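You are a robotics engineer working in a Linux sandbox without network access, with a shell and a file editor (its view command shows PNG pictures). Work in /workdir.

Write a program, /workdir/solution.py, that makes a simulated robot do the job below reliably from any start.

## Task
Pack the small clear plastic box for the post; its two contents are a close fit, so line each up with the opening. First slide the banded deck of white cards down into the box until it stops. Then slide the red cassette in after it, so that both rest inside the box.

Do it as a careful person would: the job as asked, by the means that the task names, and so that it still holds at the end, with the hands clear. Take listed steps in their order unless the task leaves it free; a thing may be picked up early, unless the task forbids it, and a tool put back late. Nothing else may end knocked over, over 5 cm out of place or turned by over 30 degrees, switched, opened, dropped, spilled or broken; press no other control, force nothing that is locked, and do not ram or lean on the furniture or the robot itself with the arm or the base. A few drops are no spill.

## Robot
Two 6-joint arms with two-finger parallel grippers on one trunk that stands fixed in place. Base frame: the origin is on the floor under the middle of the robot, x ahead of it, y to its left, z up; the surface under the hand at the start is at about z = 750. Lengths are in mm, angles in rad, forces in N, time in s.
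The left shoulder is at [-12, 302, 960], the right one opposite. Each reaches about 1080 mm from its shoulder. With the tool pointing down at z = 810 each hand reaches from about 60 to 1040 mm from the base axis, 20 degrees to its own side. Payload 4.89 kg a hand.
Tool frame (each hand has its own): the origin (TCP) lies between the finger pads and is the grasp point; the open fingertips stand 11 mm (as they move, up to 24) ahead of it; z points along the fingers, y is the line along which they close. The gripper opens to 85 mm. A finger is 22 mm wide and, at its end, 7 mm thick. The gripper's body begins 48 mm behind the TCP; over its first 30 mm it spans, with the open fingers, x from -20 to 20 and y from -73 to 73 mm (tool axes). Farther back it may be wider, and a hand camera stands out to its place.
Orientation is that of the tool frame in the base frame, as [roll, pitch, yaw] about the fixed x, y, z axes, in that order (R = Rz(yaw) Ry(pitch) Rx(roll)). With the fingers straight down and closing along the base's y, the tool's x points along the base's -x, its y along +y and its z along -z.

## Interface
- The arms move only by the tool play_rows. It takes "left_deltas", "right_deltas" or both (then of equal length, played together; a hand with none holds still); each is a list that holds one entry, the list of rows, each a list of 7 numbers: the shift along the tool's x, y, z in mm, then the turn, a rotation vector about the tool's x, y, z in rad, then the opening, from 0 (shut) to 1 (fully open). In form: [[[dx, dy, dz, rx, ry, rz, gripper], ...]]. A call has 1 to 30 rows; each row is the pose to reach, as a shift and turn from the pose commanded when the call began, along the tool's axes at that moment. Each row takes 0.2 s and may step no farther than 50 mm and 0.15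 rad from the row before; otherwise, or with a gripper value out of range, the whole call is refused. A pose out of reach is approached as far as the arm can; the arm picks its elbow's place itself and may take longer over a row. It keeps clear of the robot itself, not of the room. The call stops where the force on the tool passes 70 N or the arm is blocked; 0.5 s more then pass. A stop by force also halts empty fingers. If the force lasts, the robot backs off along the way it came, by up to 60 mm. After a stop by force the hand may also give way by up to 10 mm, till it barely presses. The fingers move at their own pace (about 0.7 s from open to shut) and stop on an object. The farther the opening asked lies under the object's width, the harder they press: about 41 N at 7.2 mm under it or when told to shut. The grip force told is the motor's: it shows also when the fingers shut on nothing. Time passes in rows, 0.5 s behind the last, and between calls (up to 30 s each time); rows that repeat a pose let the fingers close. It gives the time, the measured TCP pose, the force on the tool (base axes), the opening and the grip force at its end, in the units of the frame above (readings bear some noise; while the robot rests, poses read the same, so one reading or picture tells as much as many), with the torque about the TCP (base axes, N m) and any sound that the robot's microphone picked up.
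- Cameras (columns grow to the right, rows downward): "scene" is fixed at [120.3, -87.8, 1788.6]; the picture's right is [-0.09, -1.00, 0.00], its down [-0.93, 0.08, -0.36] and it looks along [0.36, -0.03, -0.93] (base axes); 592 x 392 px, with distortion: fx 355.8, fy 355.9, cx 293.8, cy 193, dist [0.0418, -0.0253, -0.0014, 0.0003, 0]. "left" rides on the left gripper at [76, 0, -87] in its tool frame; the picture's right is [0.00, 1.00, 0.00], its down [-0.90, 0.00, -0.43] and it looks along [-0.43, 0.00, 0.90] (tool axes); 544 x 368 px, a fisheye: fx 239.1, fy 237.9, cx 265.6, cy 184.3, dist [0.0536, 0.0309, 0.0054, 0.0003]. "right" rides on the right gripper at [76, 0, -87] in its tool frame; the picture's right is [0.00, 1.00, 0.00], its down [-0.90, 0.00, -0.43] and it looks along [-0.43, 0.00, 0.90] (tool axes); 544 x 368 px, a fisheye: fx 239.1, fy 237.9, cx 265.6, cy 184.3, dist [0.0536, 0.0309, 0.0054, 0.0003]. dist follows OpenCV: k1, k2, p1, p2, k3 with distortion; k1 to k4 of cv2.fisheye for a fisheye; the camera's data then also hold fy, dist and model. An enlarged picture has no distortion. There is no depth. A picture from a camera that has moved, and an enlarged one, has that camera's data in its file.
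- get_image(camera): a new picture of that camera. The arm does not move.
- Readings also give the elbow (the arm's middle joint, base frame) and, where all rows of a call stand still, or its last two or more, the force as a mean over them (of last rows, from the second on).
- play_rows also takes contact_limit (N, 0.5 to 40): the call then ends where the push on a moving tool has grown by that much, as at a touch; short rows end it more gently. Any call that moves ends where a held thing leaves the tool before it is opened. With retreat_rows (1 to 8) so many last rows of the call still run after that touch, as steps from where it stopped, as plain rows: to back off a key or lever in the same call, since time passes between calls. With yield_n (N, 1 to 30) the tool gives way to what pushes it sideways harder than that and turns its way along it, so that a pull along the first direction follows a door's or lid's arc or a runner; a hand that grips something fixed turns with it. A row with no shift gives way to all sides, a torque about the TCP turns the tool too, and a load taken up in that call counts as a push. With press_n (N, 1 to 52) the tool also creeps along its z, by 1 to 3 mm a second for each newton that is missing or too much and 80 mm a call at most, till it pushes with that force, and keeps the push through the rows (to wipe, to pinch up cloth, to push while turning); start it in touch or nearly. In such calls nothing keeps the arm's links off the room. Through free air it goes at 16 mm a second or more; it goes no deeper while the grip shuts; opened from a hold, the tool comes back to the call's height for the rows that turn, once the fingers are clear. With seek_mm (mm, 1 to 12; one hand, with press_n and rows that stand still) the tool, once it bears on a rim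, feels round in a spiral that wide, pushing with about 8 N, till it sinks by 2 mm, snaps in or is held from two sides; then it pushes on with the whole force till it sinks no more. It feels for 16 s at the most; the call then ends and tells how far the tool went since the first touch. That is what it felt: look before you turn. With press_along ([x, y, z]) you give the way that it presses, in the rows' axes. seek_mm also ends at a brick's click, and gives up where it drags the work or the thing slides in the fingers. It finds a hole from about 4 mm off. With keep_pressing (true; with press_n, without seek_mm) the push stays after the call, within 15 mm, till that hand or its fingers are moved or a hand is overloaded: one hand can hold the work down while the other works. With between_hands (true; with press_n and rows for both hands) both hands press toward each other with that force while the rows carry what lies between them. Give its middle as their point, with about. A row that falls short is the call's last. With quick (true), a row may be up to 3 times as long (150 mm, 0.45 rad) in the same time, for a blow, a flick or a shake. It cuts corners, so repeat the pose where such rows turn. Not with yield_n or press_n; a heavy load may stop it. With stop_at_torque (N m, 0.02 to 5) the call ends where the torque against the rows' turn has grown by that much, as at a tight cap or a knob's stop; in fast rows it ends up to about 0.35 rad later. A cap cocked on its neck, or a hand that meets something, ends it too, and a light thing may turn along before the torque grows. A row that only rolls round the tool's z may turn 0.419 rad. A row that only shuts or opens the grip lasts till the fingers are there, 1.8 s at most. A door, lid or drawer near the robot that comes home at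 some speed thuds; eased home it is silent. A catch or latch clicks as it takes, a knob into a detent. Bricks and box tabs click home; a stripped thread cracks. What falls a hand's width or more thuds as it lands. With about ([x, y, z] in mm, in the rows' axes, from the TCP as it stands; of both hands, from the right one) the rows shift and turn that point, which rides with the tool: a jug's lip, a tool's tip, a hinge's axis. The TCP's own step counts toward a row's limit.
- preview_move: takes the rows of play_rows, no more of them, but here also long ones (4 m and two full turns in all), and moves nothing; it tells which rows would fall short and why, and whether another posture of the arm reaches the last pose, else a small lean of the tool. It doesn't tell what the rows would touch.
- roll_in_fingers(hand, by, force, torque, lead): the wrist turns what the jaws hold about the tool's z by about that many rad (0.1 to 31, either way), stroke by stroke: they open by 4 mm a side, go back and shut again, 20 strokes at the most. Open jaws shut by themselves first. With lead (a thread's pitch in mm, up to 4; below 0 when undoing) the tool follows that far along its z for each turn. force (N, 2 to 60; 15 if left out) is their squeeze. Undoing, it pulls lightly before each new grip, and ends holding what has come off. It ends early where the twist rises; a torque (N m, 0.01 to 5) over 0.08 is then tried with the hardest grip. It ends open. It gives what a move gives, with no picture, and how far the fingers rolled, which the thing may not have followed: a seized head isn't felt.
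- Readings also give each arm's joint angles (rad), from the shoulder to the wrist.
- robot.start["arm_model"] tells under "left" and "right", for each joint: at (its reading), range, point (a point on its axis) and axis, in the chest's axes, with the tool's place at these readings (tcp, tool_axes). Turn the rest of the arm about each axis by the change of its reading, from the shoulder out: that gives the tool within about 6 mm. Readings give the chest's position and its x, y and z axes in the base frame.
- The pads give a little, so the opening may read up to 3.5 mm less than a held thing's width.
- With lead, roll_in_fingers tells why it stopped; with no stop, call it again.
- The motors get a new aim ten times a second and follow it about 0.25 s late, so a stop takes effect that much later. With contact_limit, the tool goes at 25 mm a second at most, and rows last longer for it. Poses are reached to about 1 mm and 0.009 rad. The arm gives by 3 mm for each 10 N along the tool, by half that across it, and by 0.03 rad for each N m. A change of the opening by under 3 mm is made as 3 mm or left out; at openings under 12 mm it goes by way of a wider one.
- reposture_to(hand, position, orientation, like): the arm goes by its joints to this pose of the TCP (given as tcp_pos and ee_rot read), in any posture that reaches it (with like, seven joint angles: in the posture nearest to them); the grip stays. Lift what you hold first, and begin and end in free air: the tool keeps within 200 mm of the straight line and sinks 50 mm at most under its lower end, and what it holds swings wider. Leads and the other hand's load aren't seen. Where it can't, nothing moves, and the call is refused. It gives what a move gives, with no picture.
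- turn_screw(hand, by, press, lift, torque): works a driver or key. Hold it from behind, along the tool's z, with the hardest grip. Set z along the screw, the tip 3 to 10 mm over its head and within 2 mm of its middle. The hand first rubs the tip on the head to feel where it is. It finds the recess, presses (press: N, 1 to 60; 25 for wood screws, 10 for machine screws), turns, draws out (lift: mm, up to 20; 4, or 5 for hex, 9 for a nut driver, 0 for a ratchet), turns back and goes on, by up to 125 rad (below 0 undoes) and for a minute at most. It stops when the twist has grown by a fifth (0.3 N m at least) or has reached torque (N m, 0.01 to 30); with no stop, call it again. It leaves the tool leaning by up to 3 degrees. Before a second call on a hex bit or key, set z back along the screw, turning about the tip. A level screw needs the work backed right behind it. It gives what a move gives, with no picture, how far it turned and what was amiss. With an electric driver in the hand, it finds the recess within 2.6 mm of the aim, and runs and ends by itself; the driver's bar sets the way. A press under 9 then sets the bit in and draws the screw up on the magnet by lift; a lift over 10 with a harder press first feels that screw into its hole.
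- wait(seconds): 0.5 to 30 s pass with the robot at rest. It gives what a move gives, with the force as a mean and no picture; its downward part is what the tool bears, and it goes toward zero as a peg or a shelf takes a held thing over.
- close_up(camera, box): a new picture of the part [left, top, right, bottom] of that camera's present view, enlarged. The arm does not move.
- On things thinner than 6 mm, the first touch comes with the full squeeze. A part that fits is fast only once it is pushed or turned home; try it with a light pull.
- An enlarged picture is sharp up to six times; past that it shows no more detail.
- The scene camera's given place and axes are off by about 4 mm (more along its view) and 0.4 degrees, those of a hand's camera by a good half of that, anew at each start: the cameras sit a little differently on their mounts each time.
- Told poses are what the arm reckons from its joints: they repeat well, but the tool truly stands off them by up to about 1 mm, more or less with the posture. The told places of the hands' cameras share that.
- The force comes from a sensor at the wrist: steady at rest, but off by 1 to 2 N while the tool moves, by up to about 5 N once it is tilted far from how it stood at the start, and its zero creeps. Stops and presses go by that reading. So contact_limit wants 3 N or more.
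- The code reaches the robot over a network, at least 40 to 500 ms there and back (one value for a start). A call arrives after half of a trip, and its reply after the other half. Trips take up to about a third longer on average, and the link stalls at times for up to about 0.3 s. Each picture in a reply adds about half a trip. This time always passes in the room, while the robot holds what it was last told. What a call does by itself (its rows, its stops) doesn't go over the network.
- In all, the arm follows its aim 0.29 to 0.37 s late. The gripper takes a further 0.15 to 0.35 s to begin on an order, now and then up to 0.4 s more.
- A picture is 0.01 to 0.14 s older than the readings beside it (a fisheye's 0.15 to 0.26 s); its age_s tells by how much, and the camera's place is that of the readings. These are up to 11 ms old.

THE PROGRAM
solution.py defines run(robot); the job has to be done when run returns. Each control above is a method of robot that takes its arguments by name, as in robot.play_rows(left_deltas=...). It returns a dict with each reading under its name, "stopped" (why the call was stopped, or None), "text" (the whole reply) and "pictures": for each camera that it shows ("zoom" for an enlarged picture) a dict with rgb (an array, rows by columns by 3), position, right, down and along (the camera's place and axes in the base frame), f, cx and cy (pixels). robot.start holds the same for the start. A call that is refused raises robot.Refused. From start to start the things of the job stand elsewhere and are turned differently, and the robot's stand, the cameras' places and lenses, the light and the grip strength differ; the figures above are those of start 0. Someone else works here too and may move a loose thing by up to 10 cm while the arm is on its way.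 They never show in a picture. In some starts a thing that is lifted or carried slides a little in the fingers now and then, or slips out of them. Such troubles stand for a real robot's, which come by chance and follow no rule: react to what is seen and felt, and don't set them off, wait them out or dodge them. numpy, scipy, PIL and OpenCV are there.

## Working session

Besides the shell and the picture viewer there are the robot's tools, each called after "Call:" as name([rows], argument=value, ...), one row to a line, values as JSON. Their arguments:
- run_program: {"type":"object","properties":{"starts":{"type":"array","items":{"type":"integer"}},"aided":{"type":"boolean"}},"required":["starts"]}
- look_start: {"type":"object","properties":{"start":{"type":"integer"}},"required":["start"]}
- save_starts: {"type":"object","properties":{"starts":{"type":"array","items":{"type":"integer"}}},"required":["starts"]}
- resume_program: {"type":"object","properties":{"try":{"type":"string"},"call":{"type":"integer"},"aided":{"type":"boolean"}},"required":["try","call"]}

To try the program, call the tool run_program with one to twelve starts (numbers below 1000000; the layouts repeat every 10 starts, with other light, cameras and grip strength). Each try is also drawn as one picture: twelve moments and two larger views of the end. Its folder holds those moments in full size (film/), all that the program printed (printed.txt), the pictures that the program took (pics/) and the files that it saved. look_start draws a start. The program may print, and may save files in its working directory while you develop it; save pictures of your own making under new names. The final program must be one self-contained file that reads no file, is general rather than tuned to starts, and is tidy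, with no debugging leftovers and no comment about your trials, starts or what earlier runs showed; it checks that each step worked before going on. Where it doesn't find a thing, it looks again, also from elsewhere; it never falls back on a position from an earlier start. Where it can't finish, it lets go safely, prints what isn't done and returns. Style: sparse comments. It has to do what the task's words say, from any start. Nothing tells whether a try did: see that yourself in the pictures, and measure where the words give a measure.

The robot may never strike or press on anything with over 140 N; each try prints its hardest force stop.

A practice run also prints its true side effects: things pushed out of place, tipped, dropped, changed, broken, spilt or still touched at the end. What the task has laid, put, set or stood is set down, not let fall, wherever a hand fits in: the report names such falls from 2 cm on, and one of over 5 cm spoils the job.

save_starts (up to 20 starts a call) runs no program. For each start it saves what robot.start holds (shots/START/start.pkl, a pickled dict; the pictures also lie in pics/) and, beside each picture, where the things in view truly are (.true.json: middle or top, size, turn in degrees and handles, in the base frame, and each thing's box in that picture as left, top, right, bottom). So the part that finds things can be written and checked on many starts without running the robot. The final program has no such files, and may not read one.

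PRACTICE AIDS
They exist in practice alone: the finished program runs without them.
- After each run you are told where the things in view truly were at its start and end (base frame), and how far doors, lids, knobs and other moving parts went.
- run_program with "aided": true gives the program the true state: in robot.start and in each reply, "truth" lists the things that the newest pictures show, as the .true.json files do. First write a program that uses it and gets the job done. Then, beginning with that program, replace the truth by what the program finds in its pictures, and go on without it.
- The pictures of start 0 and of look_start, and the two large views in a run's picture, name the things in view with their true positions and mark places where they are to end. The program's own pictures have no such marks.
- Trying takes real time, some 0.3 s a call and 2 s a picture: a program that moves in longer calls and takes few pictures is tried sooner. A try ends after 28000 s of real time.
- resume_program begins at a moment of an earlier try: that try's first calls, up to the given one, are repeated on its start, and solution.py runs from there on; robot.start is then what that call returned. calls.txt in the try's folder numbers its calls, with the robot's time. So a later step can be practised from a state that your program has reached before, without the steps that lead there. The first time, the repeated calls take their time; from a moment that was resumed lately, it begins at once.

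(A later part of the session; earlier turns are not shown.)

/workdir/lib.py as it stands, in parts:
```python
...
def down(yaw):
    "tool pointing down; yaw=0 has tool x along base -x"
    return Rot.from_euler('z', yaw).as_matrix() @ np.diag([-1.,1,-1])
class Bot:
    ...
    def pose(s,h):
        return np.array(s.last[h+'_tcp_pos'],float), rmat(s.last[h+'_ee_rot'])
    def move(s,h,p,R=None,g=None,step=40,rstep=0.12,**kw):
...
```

```bash
cd /workdir; ls -R runs/002_start0 | head -60; cat runs/002_start0/calls.txt
```

```text
runs/002_start0:
calls.txt
film
film.png
pics
printed.txt
solution.py

runs/002_start0/film:
00_0s.png
01_0s.png
02_6s.png
03_6s.png
04_6s.png
05_12s.png
06_12s.png
07_17s.png
08_17s.png
09_17s.png
10_19s.png
11_19s.png

runs/002_start0/pics:
000_left.json
000_left.png
000_right.json
000_right.png
000_scene.json
000_scene.png
001_zoom.json
001_zoom.png
004_right.json
004_right.png
005_zoom.json
005_zoom.png
008_zoom.json
008_zoom.png
010_zoom.json
010_zoom.png
015_zoom.json
015_zoom.png
020_zoom.json
020_zoom.png
1 0.1 s close_up
2 3.0 s play_rows
3 4.3 s play_rows
4 4.5 s get_image
5 4.6 s close_up
6 5.8 s play_rows
7 5.9 s close_up
8 7.3 s play_rows
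9 7.4 s close_up
10 8.8 s play_rows
11 11.5 s play_rows
12 13.0 s play_rows
13 13.1 s close_up
14 14.7 s play_rows
15 16.8 s play_rows
16 18.4 s play_rows
17 18.5 s close_up
```

View /workdir/runs/002_start0/film.png

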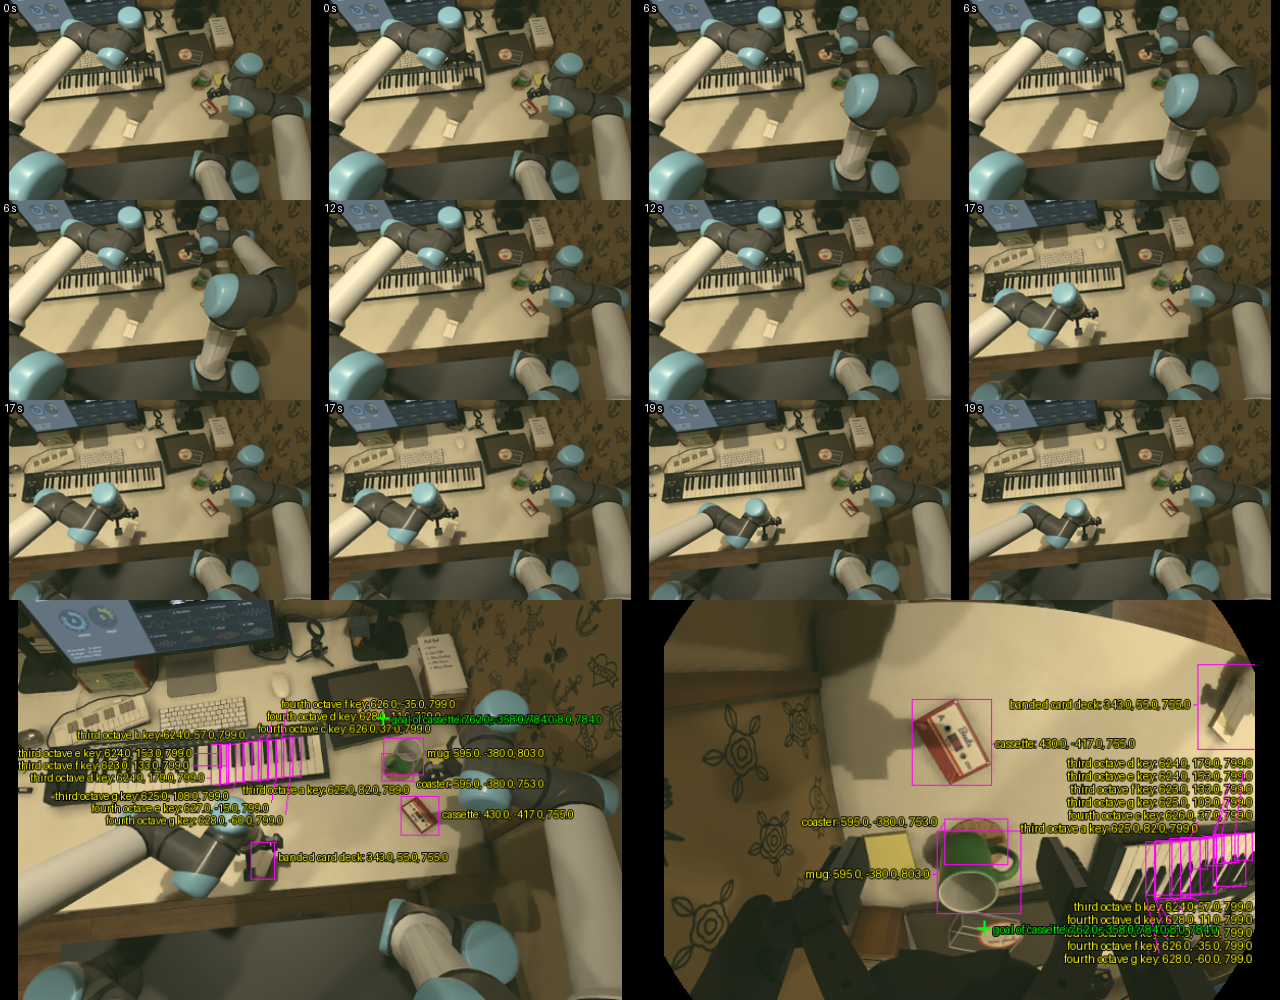

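```bash
cd /workdir; cat > mont.py <<'E'
import sys,cv2,numpy as np
def mont(out,files,cols=3,w=600):
    ims=[]
    for f in files:
        im=cv2.imread(f) if isinstance(f,str) else f
        s=w/im.shape[1]; im=cv2.resize(im,None,fx=s,fy=s,interpolation=cv2.INTER_CUBIC if s>1 else cv2.INTER_AREA)
        if isinstance(f,str): cv2.putText(im,'/'.join(f.split('/')[-3:]),(4,14),0,0.45,(0,255,255),1)
        ims.append(im)
    h=max(i.shape[0] for i in ims); rows=(len(ims)+cols-1)//cols
    o=np.zeros((rows*h,cols*w,3),np.uint8)
    for k,im in enumerate(ims): o[k//cols*h:k//cols*h+im.shape[0],k%cols*w:k%cols*w+min(w,im.shape[1])]=im[:,:w]
    cv2.imwrite(out,o)
if __name__=='__main__':
    mont(sys.argv[1],sys.argv[4:],int(sys.argv[2]),int(sys.argv[3]))
E
python3 mont.py pics/m.png 3 640 runs/002_start0/pics/*zoom.png; python3 -c "
import cv2,glob
for f in sorted(glob.glob('runs/002_start0/pics/*zoom.png')): print(cv2.imread(f).shape)"
```

```text
(393, 592, 3)
(544, 544, 3)
(544, 544, 3)
(544, 544, 3)
(544, 544, 3)
(544, 544, 3)
```

View /workdir/pics/m.png

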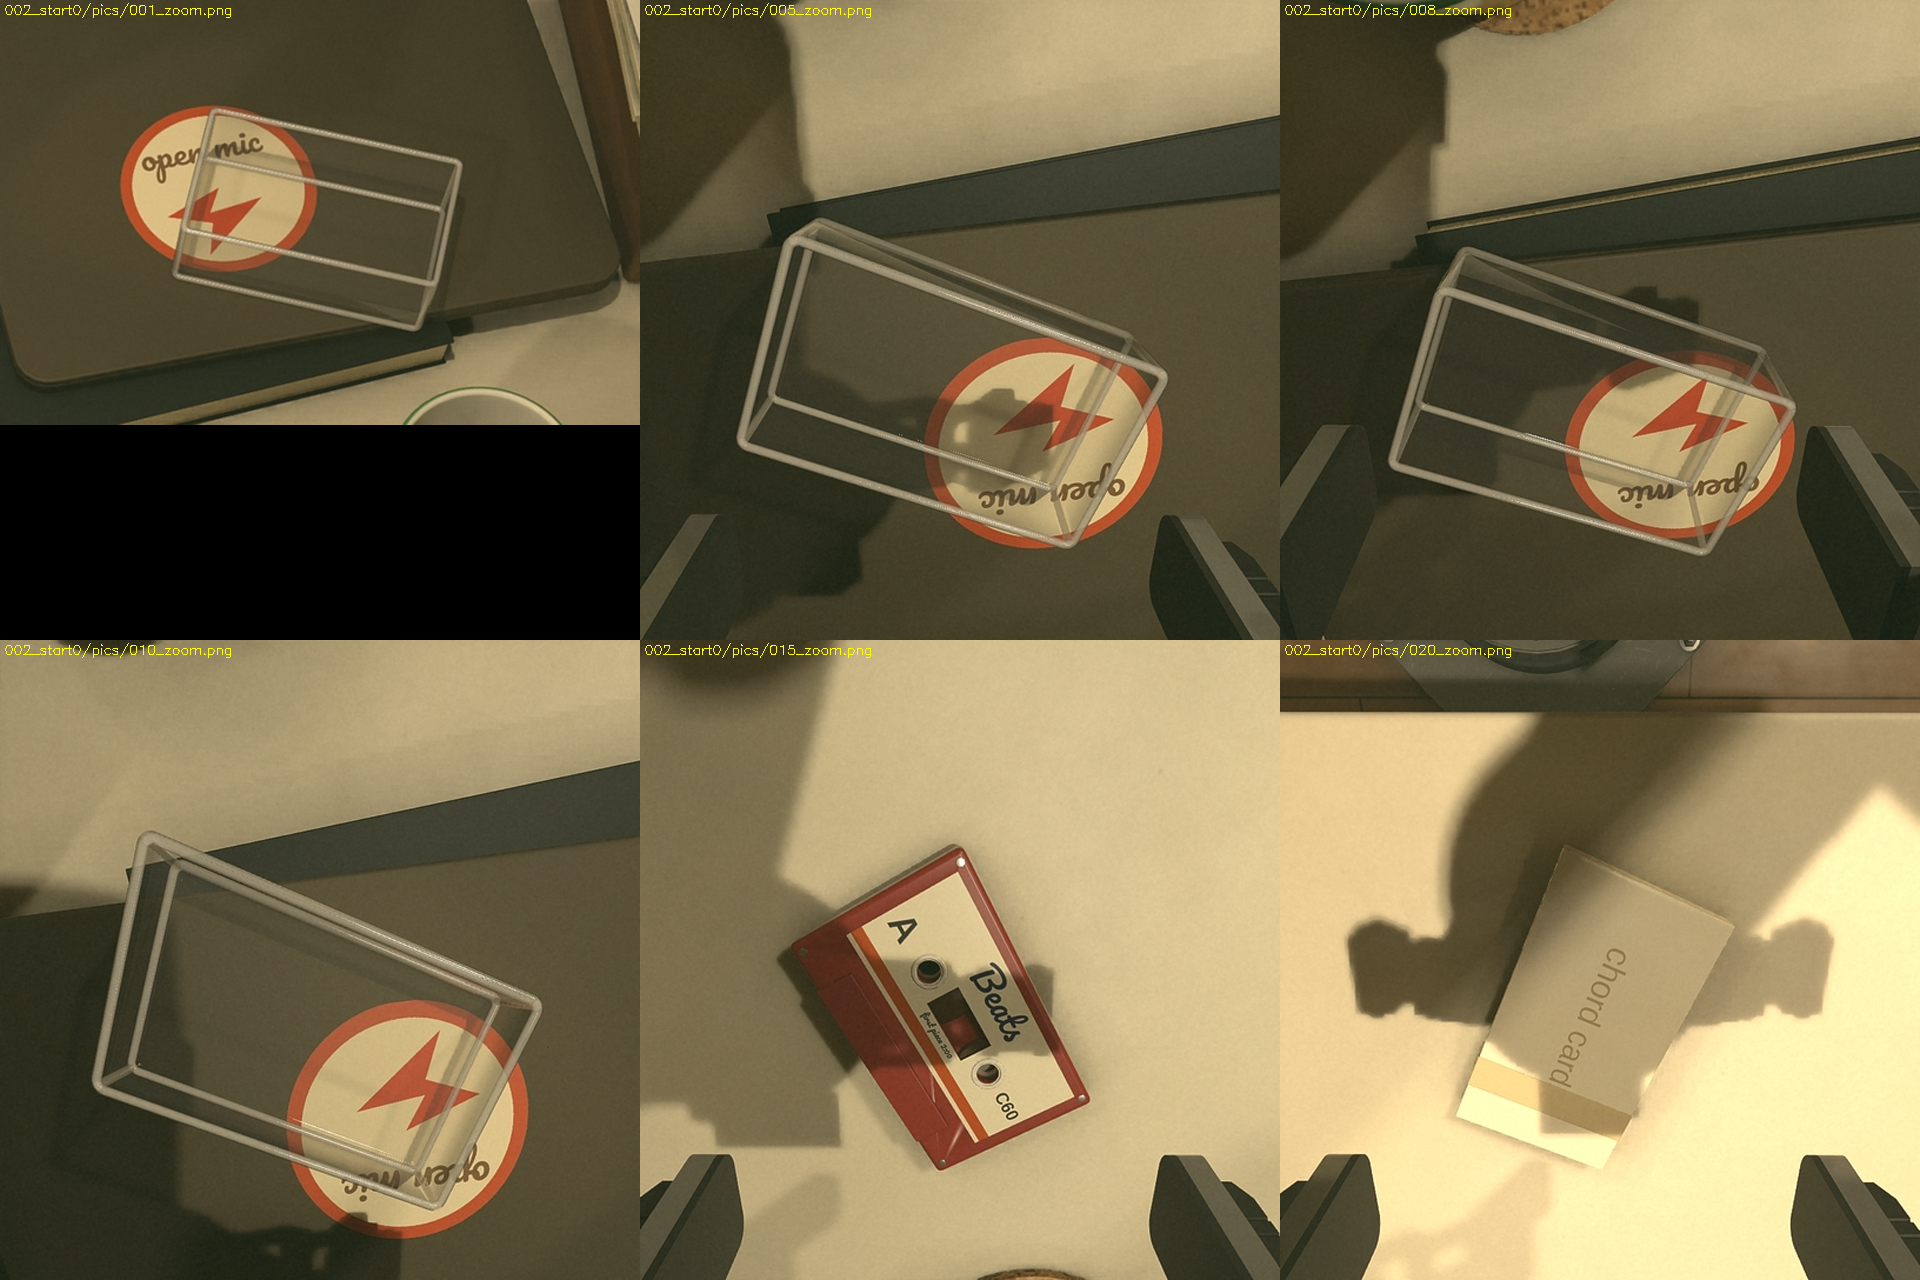

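```bash
cd /workdir; cat > tri.py <<'E'
import json,numpy as np
def cam(f): 
    d=json.load(open(f)); return {k:(np.array(v) if isinstance(v,list) else v) for k,v in d.items()}
def ray(c,u,v):
    d=c['along']+c['right']*(u-c['cx'])/c['f']+c['down']*(v-c['cy'])/c['f']; return d/np.linalg.norm(d)
def tri(obs):
    A=np.zeros((3,3));b=np.zeros(3)
    for c,u,v in obs:
        d=ray(c,u,v);M=np.eye(3)-np.outer(d,d);A+=M;b+=M@c['position']
    p=np.linalg.solve(A,b)
    return p,[np.linalg.norm(np.cross(p-c['position'],ray(c,u,v))) for c,u,v in obs]
if __name__=='__main__':
    P='runs/002_start0/pics/'
    cs=[cam(P+n+'_zoom.json') for n in['005','008','010']]
    off=[(640,0),(1280,0),(0,640)]
    top=[[(791,239),(1165,375),(1073,545),(741,441)],[(1441,290),(1793,407),(1706,551),(1392,464)],[(146,836),(539,1002),(439,1206),(97,1086)]]
    bot=[[(820,221),(1130,337),(1054,488),(773,397)],[(1466,251),(1762,349),(1689,486),(1421,406)],[(179,864),(497,1000),(416,1170),(133,1068)]]
    for S in(top,bot):
        pts=[]
        for k in range(4):
            p,e=tri([(cs[i],(S[i][k][0]-off[i][0])*544/640,(S[i][k][1]-off[i][1])*544/640) for i in range(3)]);pts.append(p);print(p.round(1),np.round(e,2))
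        pts=np.array(pts);print('centre',pts.mean(0),[np.linalg.norm(pts[i]-pts[(i+1)%4]).round(1) for i in range(4)])
E
python3 tri.py
```

```text
[ 711.7 -400.   814.9] [0.06 0.34 0.4 ]
[ 751.1 -291.   816.6] [0.18 0.3  0.2 ]
[ 816.  -312.4  813.3] [0.37 0.74 0.4 ]
[ 775.5 -423.3  813.7] [0.46 0.39 0.34]
centre [ 763.59810928 -356.65603741  814.62923094] [np.float64(115.9), np.float64(68.4), np.float64(118.1), np.float64(67.9)]
[ 711.9 -399.1  777.1] [0.4  0.41 0.3 ]
[ 752.3 -289.6  773.7] [0.14 0.54 0.41]
[ 815.2 -313.4  777. ] [0.51 0.58 0.14]
[ 775.5 -422.3  777. ] [0.46 0.28 0.22]
centre [ 763.72201367 -356.14074981  776.1995188 ] [np.float64(116.8), np.float64(67.3), np.float64(115.9), np.float64(67.7)]
```

View /workdir/runs/002_start0/pics/010_zoom.png

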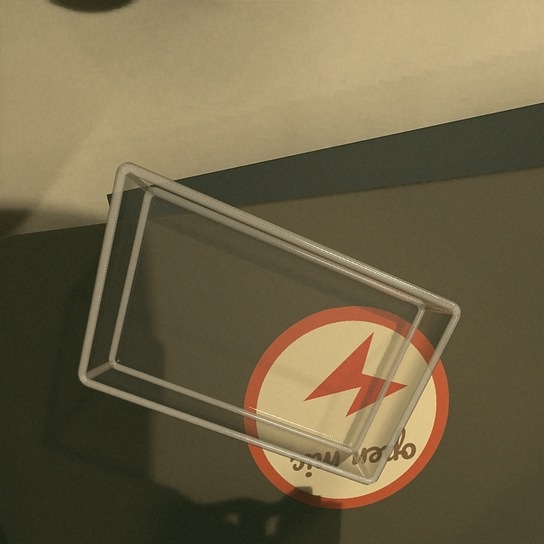

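```bash
cd /workdir; cat lib.py > solution.py; cat >> solution.py <<'E'
def run(robot):
    b=Bot(robot); h='right'
    def touch(d,tag,lim=3):
        p,R=b.pose(h); f0=np.array(robot.wait(seconds=0.5)[h+'_force'])
        r=b.move(h,p+np.array(d),R,step=1.0,contact_limit=lim)
        st=r['stopped']; r=robot.wait(seconds=0.5); b.last=r
        q=b.pose(h)[0]
        print(tag,q,'loc',((q-C)@A).round(2),(np.array(r[h+'_force'])-f0).round(1),r[h+'_finger_gap'],st)
        b.move(h,p,R)
    C=np.array([762,-358,0.]); a=np.radians(-110); A=Rot.from_euler('z',a).as_matrix()
    W=lambda x,y,z: C+A@np.array([x,y,z])
    R=down(np.radians(-110))
    b.move(h,[450,-250,950],R,g=0)
    for g in (0,0.3,0.6,0.7,0.76,0.85,1):
        b.move(h,[450,-250,785],R,g=g); b.last=robot.wait(seconds=1)
        touch([0,0,-29],f'table g={g}')
    b.move(h,[450,-250,950],R,g=0)
    b.move(h,W(0,0,950),R)
    b.move(h,W(0,0,815),R)
    touch([0,0,-29],'floor')
    b.move(h,W(0,0,830),R)
    robot.get_image(camera='right')
    for z in (830,815):
        b.move(h,W(0,10,z),R); touch(A@[0,25,0],'wall+y')
        b.move(h,W(0,-10,z),R); touch(A@[0,-25,0],'wall-y')
    b.move(h,W(30,0,830),R); touch(A@[25,0,0],'wall+x')
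    b.move(h,W(-30,0,830),R); touch(A@[-25,0,0],'wall-x')
    b.move(h,W(0,0,850),R)
    b.move(h,W(0,34,850),R); touch([0,0,-25],'rim')
    b.move(h,W(0,-34,850),R); touch([0,0,-25],'rim')
    b.move(h,W(0,0,950),R)
    robot.get_image(camera='right')
E
```

```text
(no output)
```

Call:
run_program(starts=[0], aided=true)

```text
start 0: the program ran to its end; ended at 176 s after 95 calls; force stops 0; side effects: none; picture: runs/003_start0/film.png
truly, at the start (base frame, mm): banded card deck middle [343.0, 55.0, 755.0], turned -24.0 degrees; clear card box top [762.0, -358.0, 784.0], turned -110.0 degrees; cassette middle [430.0, -417.0, 755.0], turned 29.0 degrees; fourth octave f key middle [626.0, -35.0, 799.0], turned to -0.0 degrees (shut 0.0, open 3.0); fourth octave g key middle [628.0, -60.0, 799.0], turned to -0.0 degrees (shut 0.0, open 3.0); fourth octave e key middle [627.0, -15.0, 799.0], turned to -0.0 degrees (shut 0.0, open 3.0); fourth octave a key middle [629.0, -86.0, 799.0], turned to -0.0 degrees (shut 0.0, open 3.0); fourth octave d key middle [628.0, 11.0, 799.0], turned to -0.0 degrees (shut 0.0, open 3.0); fourth octave f sharp key middle [660.0, -45.0, 804.0], turned to -0.0 degrees (shut 0.0, open 3.0); fourth octave d sharp key middle [659.0, -3.0, 804.0], turned to -0.0 degrees (shut 0.0, open 3.0); fourth octave g sharp key middle [661.0, -72.0, 804.0], turned to -0.0 degrees (shut 0.0, open 3.0); fourth octave b key middle [628.0, -111.0, 799.0], turned to -0.0 degrees (shut 0.0, open 3.0); fourth octave c key middle [626.0, 37.0, 799.0], turned to -0.0 degrees (shut 0.0, open 3.0); fourth octave a sharp key middle [662.0, -100.0, 804.0], turned to -0.0 degrees (shut 0.0, open 3.0); fourth octave c sharp key middle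 [659.0, 26.0, 804.0], turned to -0.0 degrees (shut 0.0, open 3.0); third octave b key middle [624.0, 57.0, 799.0], turned to -0.0 degrees (shut 0.0, open 3.0)
truly, at the end (base frame, mm): banded card deck middle [343.0, 55.0, 755.0], turned -24.0 degrees; clear card box top [751.0, -345.0, 784.0], turned -109.0 degrees; cassette middle [430.0, -417.0, 755.0], turned 29.0 degrees; clear card box middle [751.0, -345.0, 801.0], turned -109.0 degrees; laptop lid middle [830.0, -347.0, 779.0], turned to -0.0 degrees (shut 0.0, open 110.0); laptop middle [830.0, -347.0, 773.0], turned -84.0 degrees; notebook cover middle [831.0, -280.0, 769.0], turned to -0.0 degrees (shut 0.0, open 178.0); booklet middle [850.0, -541.0, 873.0], turned -89.0 degrees; spiral notebook middle [834.0, -279.0, 759.0], turned -80.0 degrees; booklet middle [860.0, -541.0, 878.0], turned -91.0 degrees; booklet middle [854.0, -541.0, 869.0], turned -92.0 degrees; booklet middle [850.0, -541.0, 864.0], turned -90.0 degrees; set list sheet middle [874.0, -537.0, 885.0], its own corners [[766.0, -490.0, 884.0], [772.0, -595.0, 885.0], [982.0, -584.0, 884.0], [976.0, -479.0, 885.0]], 100% lying open; booklet middle [872.0, -541.0, 882.0], turned -88.0 degrees; mug middle [595.0, -380.0, 803.0], turned 110.0 degrees; small parcel middle [840.0, -553.0, 806.0], turned -90.0 degrees
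truly, parts that move: fourth octave f key turns from 0 (shut) to 3 (open) degrees: -0 at the start, -0 to -0 on the way, -0 at the end; fourth octave g key turns from 0 (shut) to 3 (open) degrees: -0 at the start, -0 to -0 on the way, -0 at the end; fourth octave e key turns from 0 (shut) to 3 (open) degrees: -0 at the start, -0 to -0 on the way, -0 at the end; fourth octave a key turns from 0 (shut) to 3 (open) degrees: -0 at the start, -0 to -0 on the way, -0 at the end; fourth octave d key turns from 0 (shut) to 3 (open) degrees: -0 at the start, -0 to -0 on the way, -0 at the end; fourth octave f sharp key turns from 0 (shut) to 3 (open) degrees: -0 at the start, -0 to -0 on the way, -0 at the end; fourth octave d sharp key turns from 0 (shut) to 3 (open) degrees: -0 at the start, -0 to -0 on the way, -0 at the end; fourth octave g sharp key turns from 0 (shut) to 3 (open) degrees: -0 at the start, -0 to -0 on the way, -0 at the end
, as far along as the tool got
table g=0.3 [ 449.7 -249.5  774.1] loc [   4.86 -330.58  774.1 ] [0.3 0.2 0.4] 26.0 stopped in row 13 (right hand): the force on the tool changed by as much as was asked; the commanded pose now lies on the row's line, as far along as the tool got
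table g=0.6 [ 450.  -249.8  771.3] loc [   5.04 -330.19  771.3 ] [0.6 0.3 0.3] 50.8 stopped in row 16 (right hand): the force on the tool changed by as much as was asked; the commanded pose now lies on the row's line, as far along as the tool got
table g=0.7 [ 450.1 -249.5  769.6] loc [   4.72 -330.2   769.6 ] [-0.1  0.3  0.8] 60.0 stopped in row 18 (right hand): the force on the tool changed by as much as was asked; the commanded pose now lies on the row's line, as far along as the tool got
table g=0.76 [ 450.2 -250.6  768.2] loc [   5.72 -329.73  768.2 ] [-0.3  0.3  0.8] 64.8 stopped in row 19 (right hand): the force on the tool changed by as much as was asked; the commanded pose now lies on the row's line, as far along as the tool got
table g=0.85 [ 450.5 -249.4  765.9] loc [   4.49 -329.86  765.9 ] [ 0.2 -0.1  1.2] 72.8 stopped in row 21 (right hand): the force on the tool changed by as much as was asked; the commanded pose now lies on the row's line, as far along as the tool got
table g=1 [ 449.6 -250.7  761.5] loc [   6.02 -330.26  761.5 ] [-0.3  0.6  0.8] 85.2 stopped in row 26 (right hand): the force on the tool changed by as much as was asked; the commanded pose now lies on the row's line, as far along as the tool got
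floor [ 762.8 -358.2  809.8] loc [-9.000e-02  8.200e-01  8.098e+02] [ 0.1 -0.9  0. ] 0.0 stopped in row 9 (right hand): the force on the tool changed by as much as was asked; the commanded pose now lies on the row's line, as far along as the tool got
wall+y [ 795.6 -370.4  830. ] loc [1.600e-01 3.581e+01 8.300e+02] [-0.4  0.6  0.3] 0.0 None
wall-y [ 729.8 -345.9  829.7] loc [-3.600e-01 -3.440e+01  8.297e+02] [ 0.3 -0.1  0.1] 0.0 None
wall+y [ 795.  -370.3  815.4] loc [2.700e-01 3.522e+01 8.154e+02] [-0.4  0.2  0.1] 0.0 None
wall-y [ 729.6 -344.9  815.4] loc [ -1.23 -34.93 815.4 ] [-0.2 -0.4  0.3] 0.0 None
wall+x [ 743.9 -409.   830.1] loc [5.411e+01 4.300e-01 8.301e+02] [-0.1  0.3 -0.3] 0.0 None
wall-x [ 781.1 -307.6  830.6] loc [-5.389e+01  7.100e-01  8.306e+02] [0.4 0.6 0.2] 0.0 None
rim [ 793.5 -369.7  825.5] loc [2.200e-01 3.360e+01 8.255e+02] [ 0.3 -0.2  0.1] 0.0 None
rim [ 730.2 -346.   825.3] loc [-4.000e-01 -3.399e+01  8.253e+02] [0.1 0.6 0.5] 0.0 None
```

```bash
cd /workdir; cat lib.py > solution.py; cat >> solution.py <<'E'
def tip(gap): return np.interp(gap,[0,26,51,60,65,73,85],[24.5,23.7,21,19.2,17.9,15.6,11.2])
def run(robot):
    b=Bot(robot); h='right'
    T={t['name']:t for t in robot.start['truth']}
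    b.move('left',[450,400,1050])
    b.move(h,[700,-300,950],down(1.2))
    for d in [(0,0,0)]*3+[(0.3,0,0)]*6+[(-0.3,0,0)]*6+[(0,0.5,0)]*4+[(0,0,2)]*5+[(0,0,-10),(0,0,10)]*2:
        p0,R0=b.pose(h)
        b.last=robot.play_rows(right_deltas=[[[*d,0,0,0,1]]]); p,R=b.pose(h)
        print(d,(R0.T@(p-p0)).round(2),Rot.from_matrix(R0.T@R).as_rotvec().round(4),b.last['time_s'])
    bx=T['clear card box']; C=np.array([*bx['top'][:2],0.]); A=Rot.from_euler('z',bx['yaw'],degrees=True).as_matrix()
    for name,floor,hh in(('banded card deck',784,4),('cassette',795,3)):
        t=T[name]; L,Wd,H=t['size']; y=np.radians(t['yaw'])
        y=(y+np.pi/2)%np.pi-np.pi/2
        R=down(y); u=-R[:,0]; s=10
        p=np.array([*t['centre'][:2],750+hh+tip(Wd)])-u*(50-s)
        b.move(h,[*b.pose(h)[0][:2],950]); b.move(h,[*p[:2],950],R,g=(Wd+14)/85); b.move(h,p+[0,0,20],R); b.move(h,p,R,step=10)
        robot.get_image(camera=h)
        b.move(h,p,R,g=0); r=robot.wait(seconds=0.5); print(name,r['right_finger_gap'],r['right_grip_force'],r['right_force'])
        b.move(h,p+[0,0,150],R); r=robot.wait(seconds=0.5); print(name,r['right_finger_gap'],r['right_grip_force'],r['right_force'],r['right_wrist_torque'])
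        robot.get_image(camera=h)
        low=np.array([-(100-s),0,tip(Wd)+hh])
        reach=100-s-11
        al=np.arcsin((820+1-floor)/np.hypot(reach,hh))-np.arctan2(hh,reach)
        Ri=down(np.radians(bx['yaw']))@Rot.from_euler('y',al).as_matrix()
        print('alpha',np.degrees(al),(Ri@low).round(1))
        P=lambda z:C+A@[52,0,z]-Ri@low
        b.move(h,P(880),Ri); b.move(h,P(826),Ri); b.move(h,P(826),Ri); print(b.pose(h)[0]-P(826))
        robot.close_up(camera=h,box=[116,60,416,360])
        r=b.move(h,P(floor-3),Ri,step=2,contact_limit=3); print(r['stopped'],b.pose(h)[0]-P(floor),r['right_force'])
        robot.close_up(camera=h,box=[116,60,416,360])
        r=b.move(h,b.pose(h)[0],g=(Wd+8)/85); print(r['text']); r=robot.wait(seconds=1)
        b.move(h,b.pose(h)[0]+[0,0,50]); r=robot.close_up(camera=h,box=[116,60,416,360])
        print([t for t in r['truth'] if t['name'] in('clear card box','cassette','banded card deck')])
    b.move(h,b.pose(h)[0]+[0,0,80])
E
```

```text
(no output)
```

Call:
run_program(starts=[0], aided=true)

```text
start 0: the program ran to its end; ended at 91 s after 71 calls; force stops 1, the hardest at 82 N; side effects: card box tipped; card box was pushed out of place; picture: runs/004_start0/film.png
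truly, at the start (base frame, mm): banded card deck middle [343.0, 55.0, 755.0], turned -24.0 degrees; clear card box top [762.0, -358.0, 784.0], turned -110.0 degrees; cassette middle [430.0, -417.0, 755.0], turned 29.0 degrees; fourth octave f key middle [626.0, -35.0, 799.0], turned to -0.0 degrees (shut 0.0, open 3.0); fourth octave g key middle [628.0, -60.0, 799.0], turned to -0.0 degrees (shut 0.0, open 3.0); fourth octave e key middle [627.0, -15.0, 799.0], turned to -0.0 degrees (shut 0.0, open 3.0); fourth octave a key middle [629.0, -86.0, 799.0], turned to -0.0 degrees (shut 0.0, open 3.0); fourth octave d key middle [628.0, 11.0, 799.0], turned to -0.0 degrees (shut 0.0, open 3.0); fourth octave f sharp key middle [660.0, -45.0, 804.0], turned to -0.0 degrees (shut 0.0, open 3.0); fourth octave d sharp key middle [659.0, -3.0, 804.0], turned to -0.0 degrees (shut 0.0, open 3.0); fourth octave g sharp key middle [661.0, -72.0, 804.0], turned to -0.0 degrees (shut 0.0, open 3.0); fourth octave b key middle [628.0, -111.0, 799.0], turned to -0.0 degrees (shut 0.0, open 3.0); fourth octave c key middle [626.0, 37.0, 799.0], turned to -0.0 degrees (shut 0.0, open 3.0); fourth octave a sharp key middle [662.0, -100.0, 804.0], turned to -0.0 degrees (shut 0.0, open 3.0); fourth octave c sharp key middle [659.0, 26.0, 804.0], turned to -0.0 degrees (shut 0.0, open 3.0); third octave b key middle [624.0, 57.0, 799.0], turned to -0.0 degrees (shut 0.0, open 3.0)
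truly, at the end (base frame, mm): banded card deck middle [342.0, 34.0, 755.0], turned -17.0 degrees; clear card box top [624.0, -347.0, 785.0], turned -33.0 degrees; cassette middle [430.0, -417.0, 755.0], turned 29.0 degrees; laptop lid middle [830.0, -347.0, 779.0], turned to -0.0 degrees (shut 0.0, open 110.0); laptop middle [830.0, -347.0, 773.0], turned -84.0 degrees; notebook cover middle [831.0, -280.0, 769.0], turned to -0.0 degrees (shut 0.0, open 178.0); spiral notebook middle [834.0, -279.0, 759.0], turned -80.0 degrees; clear card box middle [634.0, -333.0, 785.0], turned -33.0 degrees; booklet middle [850.0, -541.0, 873.0], turned -89.0 degrees; set list sheet middle [874.0, -537.0, 885.0], its own corners [[766.0, -490.0, 884.0], [772.0, -595.0, 885.0], [982.0, -584.0, 884.0], [976.0, -479.0, 885.0]], 100% lying open; booklet middle [860.0, -541.0, 878.0], turned -91.0 degrees; booklet middle [854.0, -541.0, 869.0], turned -92.0 degrees; booklet middle [850.0, -541.0, 864.0], turned -90.0 degrees; booklet middle [872.0, -541.0, 882.0], turned -88.0 degrees; mug middle [568.0, -389.0, 803.0], turned 121.0 degrees; small parcel middle [840.0, -553.0, 806.0], turned -90.0 degrees
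truly, parts that move: fourth octave f key turns from 0 (shut) to 3 (open) degrees: -0 at the start, -0 to -0 on the way, -0 at the end; fourth octave g key turns from 0 (shut) to 3 (open) degrees: -0 at the start, -0 to -0 on the way, -0 at the end; fourth octave e key turns from 0 (shut) to 3 (open) degrees: -0 at the start, -0 to -0 on the way, -0 at the end; fourth octave a key turns from 0 (shut) to 3 (open) degrees: -0 at the start, -0 to -0 on the way, -0 at the end; fourth octave d key turns from 0 (shut) to 3 (open) degrees: -0 at the start, -0 to -0 on the way, -0 at the end; fourth octave f sharp key turns from 0 (shut) to 3 (open) degrees: -0 at the start, -0 to -0 on the way, -0 at the end; fourth octave d sharp key turns from 0 (shut) to 3 (open) degrees: -0 at the start, -0 to -0 on the way, -0 at the end; fourth octave g sharp key turns from 0 (shut) to 3 (open) degrees: -0 at the start, -0 to -0 on the way, -0 at the end
t_grip_force: 0.0
right_joint angles: [-0.223, 0.648, 0.0, 1.6, 2.299, 1.136, 1.709]
right_elbow: [311.1, -470.0, 1298.9]
right joints allow a turn about the tool's z of: [1.222, -4.712]
chest position: [-0.1, 0.0, 960.1]
chest axes: [[1.0, 0.0, 0.0], [0.0, 1.0, 0.0], [0.0, 0.0, 1.0]]
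[{'name': 'banded card deck', 'centre': [342.0, 34.0, 755.0], 'size': [100.0, 58.0, 11.0], 'yaw': -17.0, 'tilt': 0, 'foot_top_z': [750.0, 761.0]}, {'name': 'clear card box', 'top': [762.0, -360.0, 838.0], 'size': [110.0, 62.0], 'yaw': -110.0}, {'name': 'cassette', 'centre': [430.0, -417.0, 755.0], 'size': [100.0, 64.0, 10.0], 'yaw': 29.0, 'tilt': 0, 'foot_top_z': [750.0, 759.0]}, {'name': 'clear card box', 'centre': [762.0, -360.0, 855.0], 'size': [118.0, 70.0, 40.0], 'yaw': -110.0, 'tilt': 0, 'foot_top_z': [835.0, 875.0]}]
cassette 29.5 26.3 [-0.4, -0.8, 2.8]
cassette 29.5 26.4 [0.3, -0.8, 0.0] [0.1, 0.02, 0.02]
alpha 17.02587654078048 [-27.3 -75.  -46.6]
[-0.1286168  -0.07965949  0.71506604]
None [ 0.8713832  -0.17965949 -3.58493396] [0.0, -0.4, -0.3]
time_s: 87.2
left_tcp_pos: [449.7, 399.7, 1050.8]
left_ee_rot: [3.141, 0.0, 3.142]
left_force: [-0.5, 1.3, 0.1]
left_mean force: [-0.39, 1.22, -0.1]
left_wrist_torque: [-0.18, -0.08, 0.02]
left_finger_gap: 85.2
left_grip_force: 0.0
left_joint angles: [-0.298, -0.281, 0.0, 2.047, 1.765, 1.571, -0.298]
left_elbow: [-50.9, 379.0, 1368.2]
right_tcp_pos: [772.4, -332.1, 838.0]
right_ee_rot: [-3.14, -0.297, 1.224]
right_force: [0.0, -0.3, -0.2]
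right_mean force: [0.15, -0.49, -0.2]
right_wrist_torque: [0.04, -0.01, 0.02]
right_finger_gap: 72.0
right_grip_force: 0.0
right_joint angles: [-0.166, 0.658, 0.0, 1.546, 2.258, 1.278, 1.761]
right_elbow: [318.0, -456.1, 1296.0]
right joints allow a turn about the tool's z of: [1.222, -4.712]
chest position: [0.0, 0.0, 960.0]
chest axes: [[1.0, 0.0, 0.0], [0.0, 1.0, 0.0], [0.0, 0.0, 1.0]]
hardest press of base, trunk or arm so far: 59 N
stops so far: 5, the hardest at 82 N
[{'name': 'banded card deck', 'centre': [342.0, 34.0, 755.0], 'size': [100.0, 58.0, 11.0], 'yaw': -17.0, 'tilt': 0, 'foot_top_z': [750.0, 761.0]}, {'name': 'clear card box', 'top': [624.0, -347.0, 785.0], 'size': [110.0, 62.0], 'yaw': -33.0}, {'name': 'cassette', 'centre': [430.0, -417.0, 755.0], 'size': [100.0, 64.0, 10.0], 'yaw': 29.0, 'tilt': 0, 'foot_top_z': [750.0, 759.0]}, {'name': 'clear card box', 'centre': [634.0, -333.0, 785.0], 'size': [118.0, 70.0, 40.0], 'yaw': -33.0, 'tilt': 90, 'foot_top_z': [750.0, 820.0]}]
```

```bash
cd /workdir; cut -c1-260 runs/004_start0/printed.txt | grep -v '^left_\|^chest\|^right_' | head -60; cat runs/004_start0/calls.txt | sed -n 28,60p
```

```text
(0, 0, 0) [-0.   0.   0.2] [ 0.0032 -0.001   0.003 ] 6.8
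(0, 0, 0) [ 0.09 -0.04 -0.1 ] [0. 0. 0.] 7.7
(0, 0, 0) [ 0.04  0.09 -0.  ] [0. 0. 0.] 8.6
(0.3, 0, 0) [-0.04 -0.09  0.  ] [0. 0. 0.] 9.6
(0.3, 0, 0) [ 0.04  0.09 -0.  ] [0. 0. 0.] 10.5
(0.3, 0, 0) [ 0.71 -0.38  0.1 ] [0. 0. 0.] 11.4
(0.3, 0, 0) [0. 0. 0.] [0. 0. 0.] 12.3
(0.3, 0, 0) [ 0.38  1.25 -0.2 ] [0. 0. 0.] 13.2
(0.3, 0, 0) [-0.04 -0.09  0.  ] [0. 0. 0.] 14.1
(-0.3, 0, 0) [0. 0. 0.] [0. 0. 0.] 15.1
(-0.3, 0, 0) [0. 0. 0.] [0. 0. 0.] 16.0
(-0.3, 0, 0) [0. 0. 0.] [0. 0. 0.] 16.9
(-0.3, 0, 0) [-1.11 -0.64  0.  ] [-0.002 -0.    -0.   ] 17.8
(-0.3, 0, 0) [0. 0. 0.] [0.002 0.    0.   ] 18.8
(-0.3, 0, 0) [-0.09  0.04 -0.  ] [0. 0. 0.] 19.7
(0, 0.5, 0) [ 0.42  0.8  -0.  ] [0. 0. 0.] 20.6
(0, 0.5, 0) [ 0.09 -0.04  0.  ] [0. 0. 0.] 21.7
(0, 0.5, 0) [-0.92  1.22 -0.  ] [0. 0. 0.] 22.7
(0, 0.5, 0) [0. 0. 0.] [0. 0. 0.] 23.6
(0, 0, 2) [0.04 0.1  2.2 ] [-0.002 -0.    -0.   ] 24.5
(0, 0, 2) [-0.09  0.04  2.1 ] [0.002 0.    0.   ] 25.4
(0, 0, 2) [-0.13 -0.05  2.  ] [-0.002 -0.    -0.   ] 26.4
(0, 0, 2) [0.17 0.15 2.  ] [0. 0. 0.] 27.3
(0, 0, 2) [ 0.06 -0.13  2.1 ] [0. 0. 0.] 28.2
(0, 0, -10) [  0.04   0.08 -10.5 ] [0.002 0.    0.   ] 29.1
(0, 0, 10) [-0.13 -0.02 10.7 ] [-0.002 -0.    -0.   ] 30.0
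(0, 0, -10) [  0.19  -0.09 -10.7 ] [0.002 0.    0.   ] 31.0
(0, 0, 10) [ 0.04  0.13 10.4 ] [-0.002 -0.    -0.   ] 31.9
banded card deck 22.0 30.6 [-1.8, -0.3, 10.6]
banded card deck 0.0 32.9 [0.4, -0.5, -0.1] [0.06, 0.05, -0.02]
alpha 24.990104863630528 [-24.5 -67.3 -59.4]
[-0.30502157  0.07810465 -0.61214198]
None [ 0.39497843 -0.22189535 -3.11214198] [0.1, -0.5, -0.1]
time_s: 59.0
right joints allow a turn about the tool's z of: [1.222, -4.712]
[{'name': 'banded card deck', 'centre': [342.0, 34.0, 755.0], 'size': [100.0, 58.0, 11.0], 'yaw': -17.0, 'tilt': 0, 'foot_top_z': [750.0, 761.0]}, {'name': 'clear card box', 'top': [762.0, -360.0, 838.0], 'size': [110.0, 62.0], 'yaw': -110.0}, {'name': 'casset
cassette 29.5 26.3 [-0.4, -0.8, 2.8]
cassette 29.5 26.4 [0.3, -0.8, 0.0] [0.1, 0.02, 0.02]
alpha 17.02587654078048 [-27.3 -75.  -46.6]
[-0.1286168  -0.07965949  0.71506604]
None [ 0.8713832  -0.17965949 -3.58493396] [0.0, -0.4, -0.3]
time_s: 87.2
right joints allow a turn about the tool's z of: [1.222, -4.712]
hardest press of base, trunk or arm so far: 59 N
stops so far: 5, the hardest at 82 N
[{'name': 'banded card deck', 'centre': [342.0, 34.0, 755.0], 'size': [100.0, 58.0, 11.0], 'yaw': -17.0, 'tilt': 0, 'foot_top_z': [750.0, 761.0]}, {'name': 'clear card box', 'top': [624.0, -347.0, 785.0], 'size': [110.0, 62.0], 'yaw': -33.0}, {'name': 'cassett
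28 30.0 s play_rows
29 31.0 s play_rows
30 31.9 s play_rows
31 32.8 s play_rows
32 36.3 s play_rows
33 37.9 s play_rows
34 39.2 s play_rows
35 39.3 s get_image
36 41.2 s play_rows
37 42.4 s wait
38 43.9 s play_rows
39 45.2 s wait
40 45.3 s get_image
41 49.3 s play_rows
42 50.5 s play_rows
43 51.4 s play_rows
44 51.5 s close_up
45 56.9 s play_rows
46 57.0 s close_up
47 59.0 s play_rows
48 60.6 s wait
49 61.7 s play_rows
50 61.9 s close_up
51 63.1 s play_rows
52 64.5 s play_rows
53 66.0 s play_rows
54 70.5 s play_rows
55 70.6 s get_image
56 71.8 s play_rows
57 72.9 s wait
58 74.7 s play_rows
59 75.8 s wait
60 76.0 s get_image
```

View /workdir/runs/004_start0/film.png

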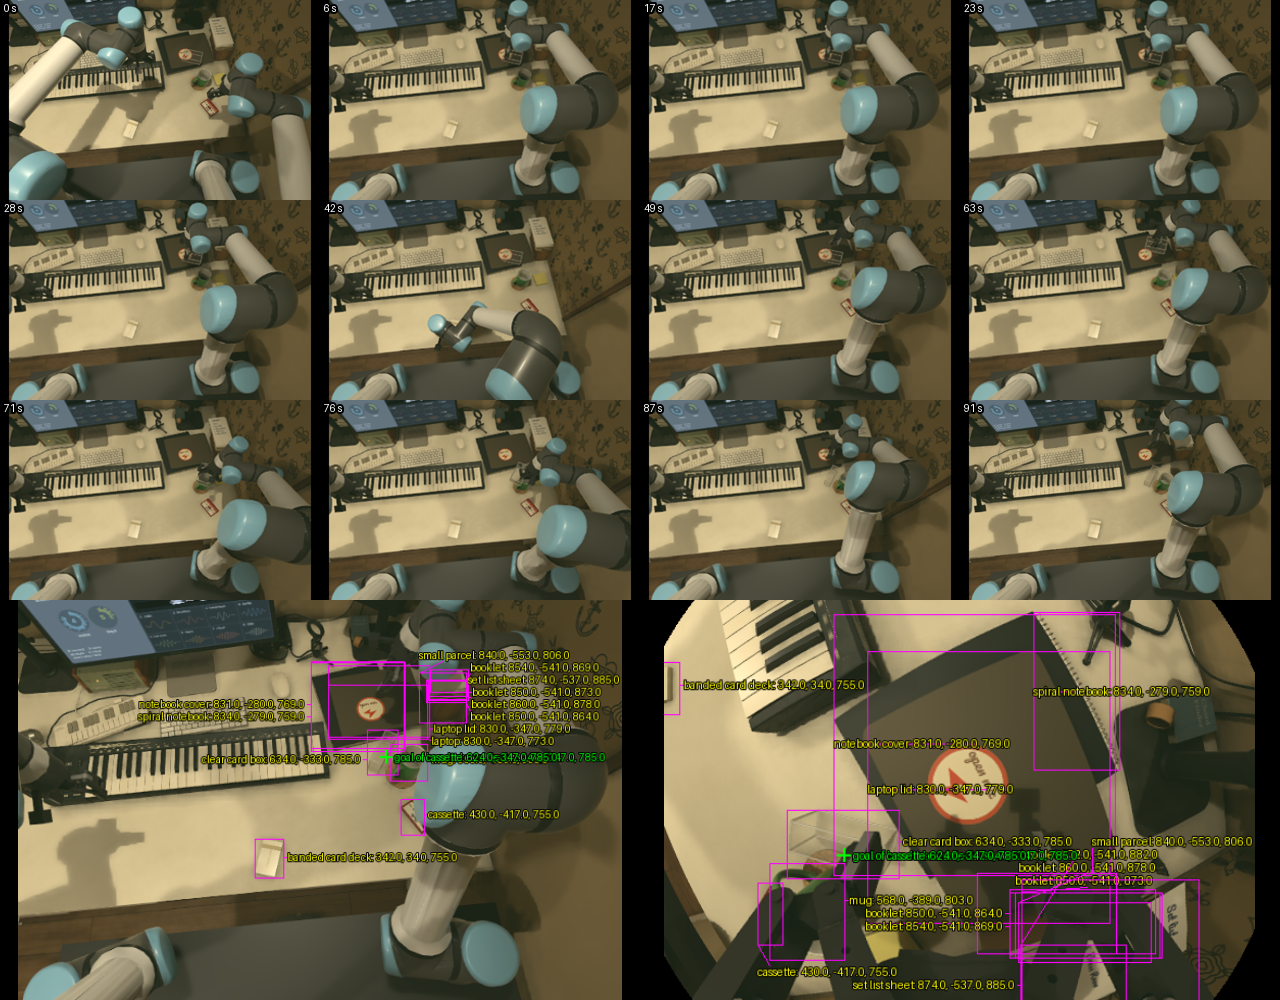

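```bash
cd /workdir; ls runs/004_start0/pics; python3 mont.py pics/m.png 3 560 runs/004_start0/pics/0*_right.png runs/004_start0/film/0[589]*.png; for f in runs/004_start0/pics/0*_right.json; do cut -c1-200 $f; echo; done
```

```text
000_left.json
000_left.png
000_right.json
000_right.png
000_scene.json
000_scene.png
041_right.json
041_right.png
047_right.json
047_right.png
052_zoom.json
052_zoom.png
055_zoom.json
055_zoom.png
059_zoom.json
059_zoom.png
066_right.json
066_right.png
072_right.json
072_right.png
077_zoom.json
077_zoom.png
079_zoom.json
079_zoom.png
084_zoom.json
084_zoom.png
{"position": [318.9, -396.1, 1099.8], "right": [-0.0014, 1.0, -0.0002], "down": [0.9022, 0.0014, 0.4314], "along": [0.4314, 0.0003, -0.9022], "f": 239.1, "cx": 265.6, "cy": 184.3, "fy": 237.9, "dist":

{"position": [237.0, 103.3, 864.0], "right": [0.4051, 0.9143, -0.0055], "down": [0.8262, -0.3635, 0.4304], "along": [0.3914, -0.1789, -0.9026], "f": 239.1, "cx": 265.6, "cy": 184.3, "fy": 237.9, "dist

{"position": [237.0, 101.8, 1006.6], "right": [0.4052, 0.9142, -0.0075], "down": [0.8275, -0.3633, 0.428], "along": [0.3886, -0.1795, -0.9037], "f": 239.1, "cx": 265.6, "cy": 184.3, "fy": 237.9, "dist

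{"position": [499.1, -373.7, 987.6], "right": [0.4803, 0.8471, 0.2275], "down": [0.7922, -0.5303, 0.3022], "along": [0.3766, 0.035, -0.9257], "f": 239.1, "cx": 265.6, "cy": 184.3, "fy": 237.9, "dist":

{"position": [483.1, -372.3, 985.4], "right": [0.3583, 0.9059, 0.2261], "down": [0.8423, -0.418, 0.3403], "along": [0.4028, 0.0685, -0.9127], "f": 239.1, "cx": 265.6, "cy": 184.3, "fy": 237.9, "dist":
```

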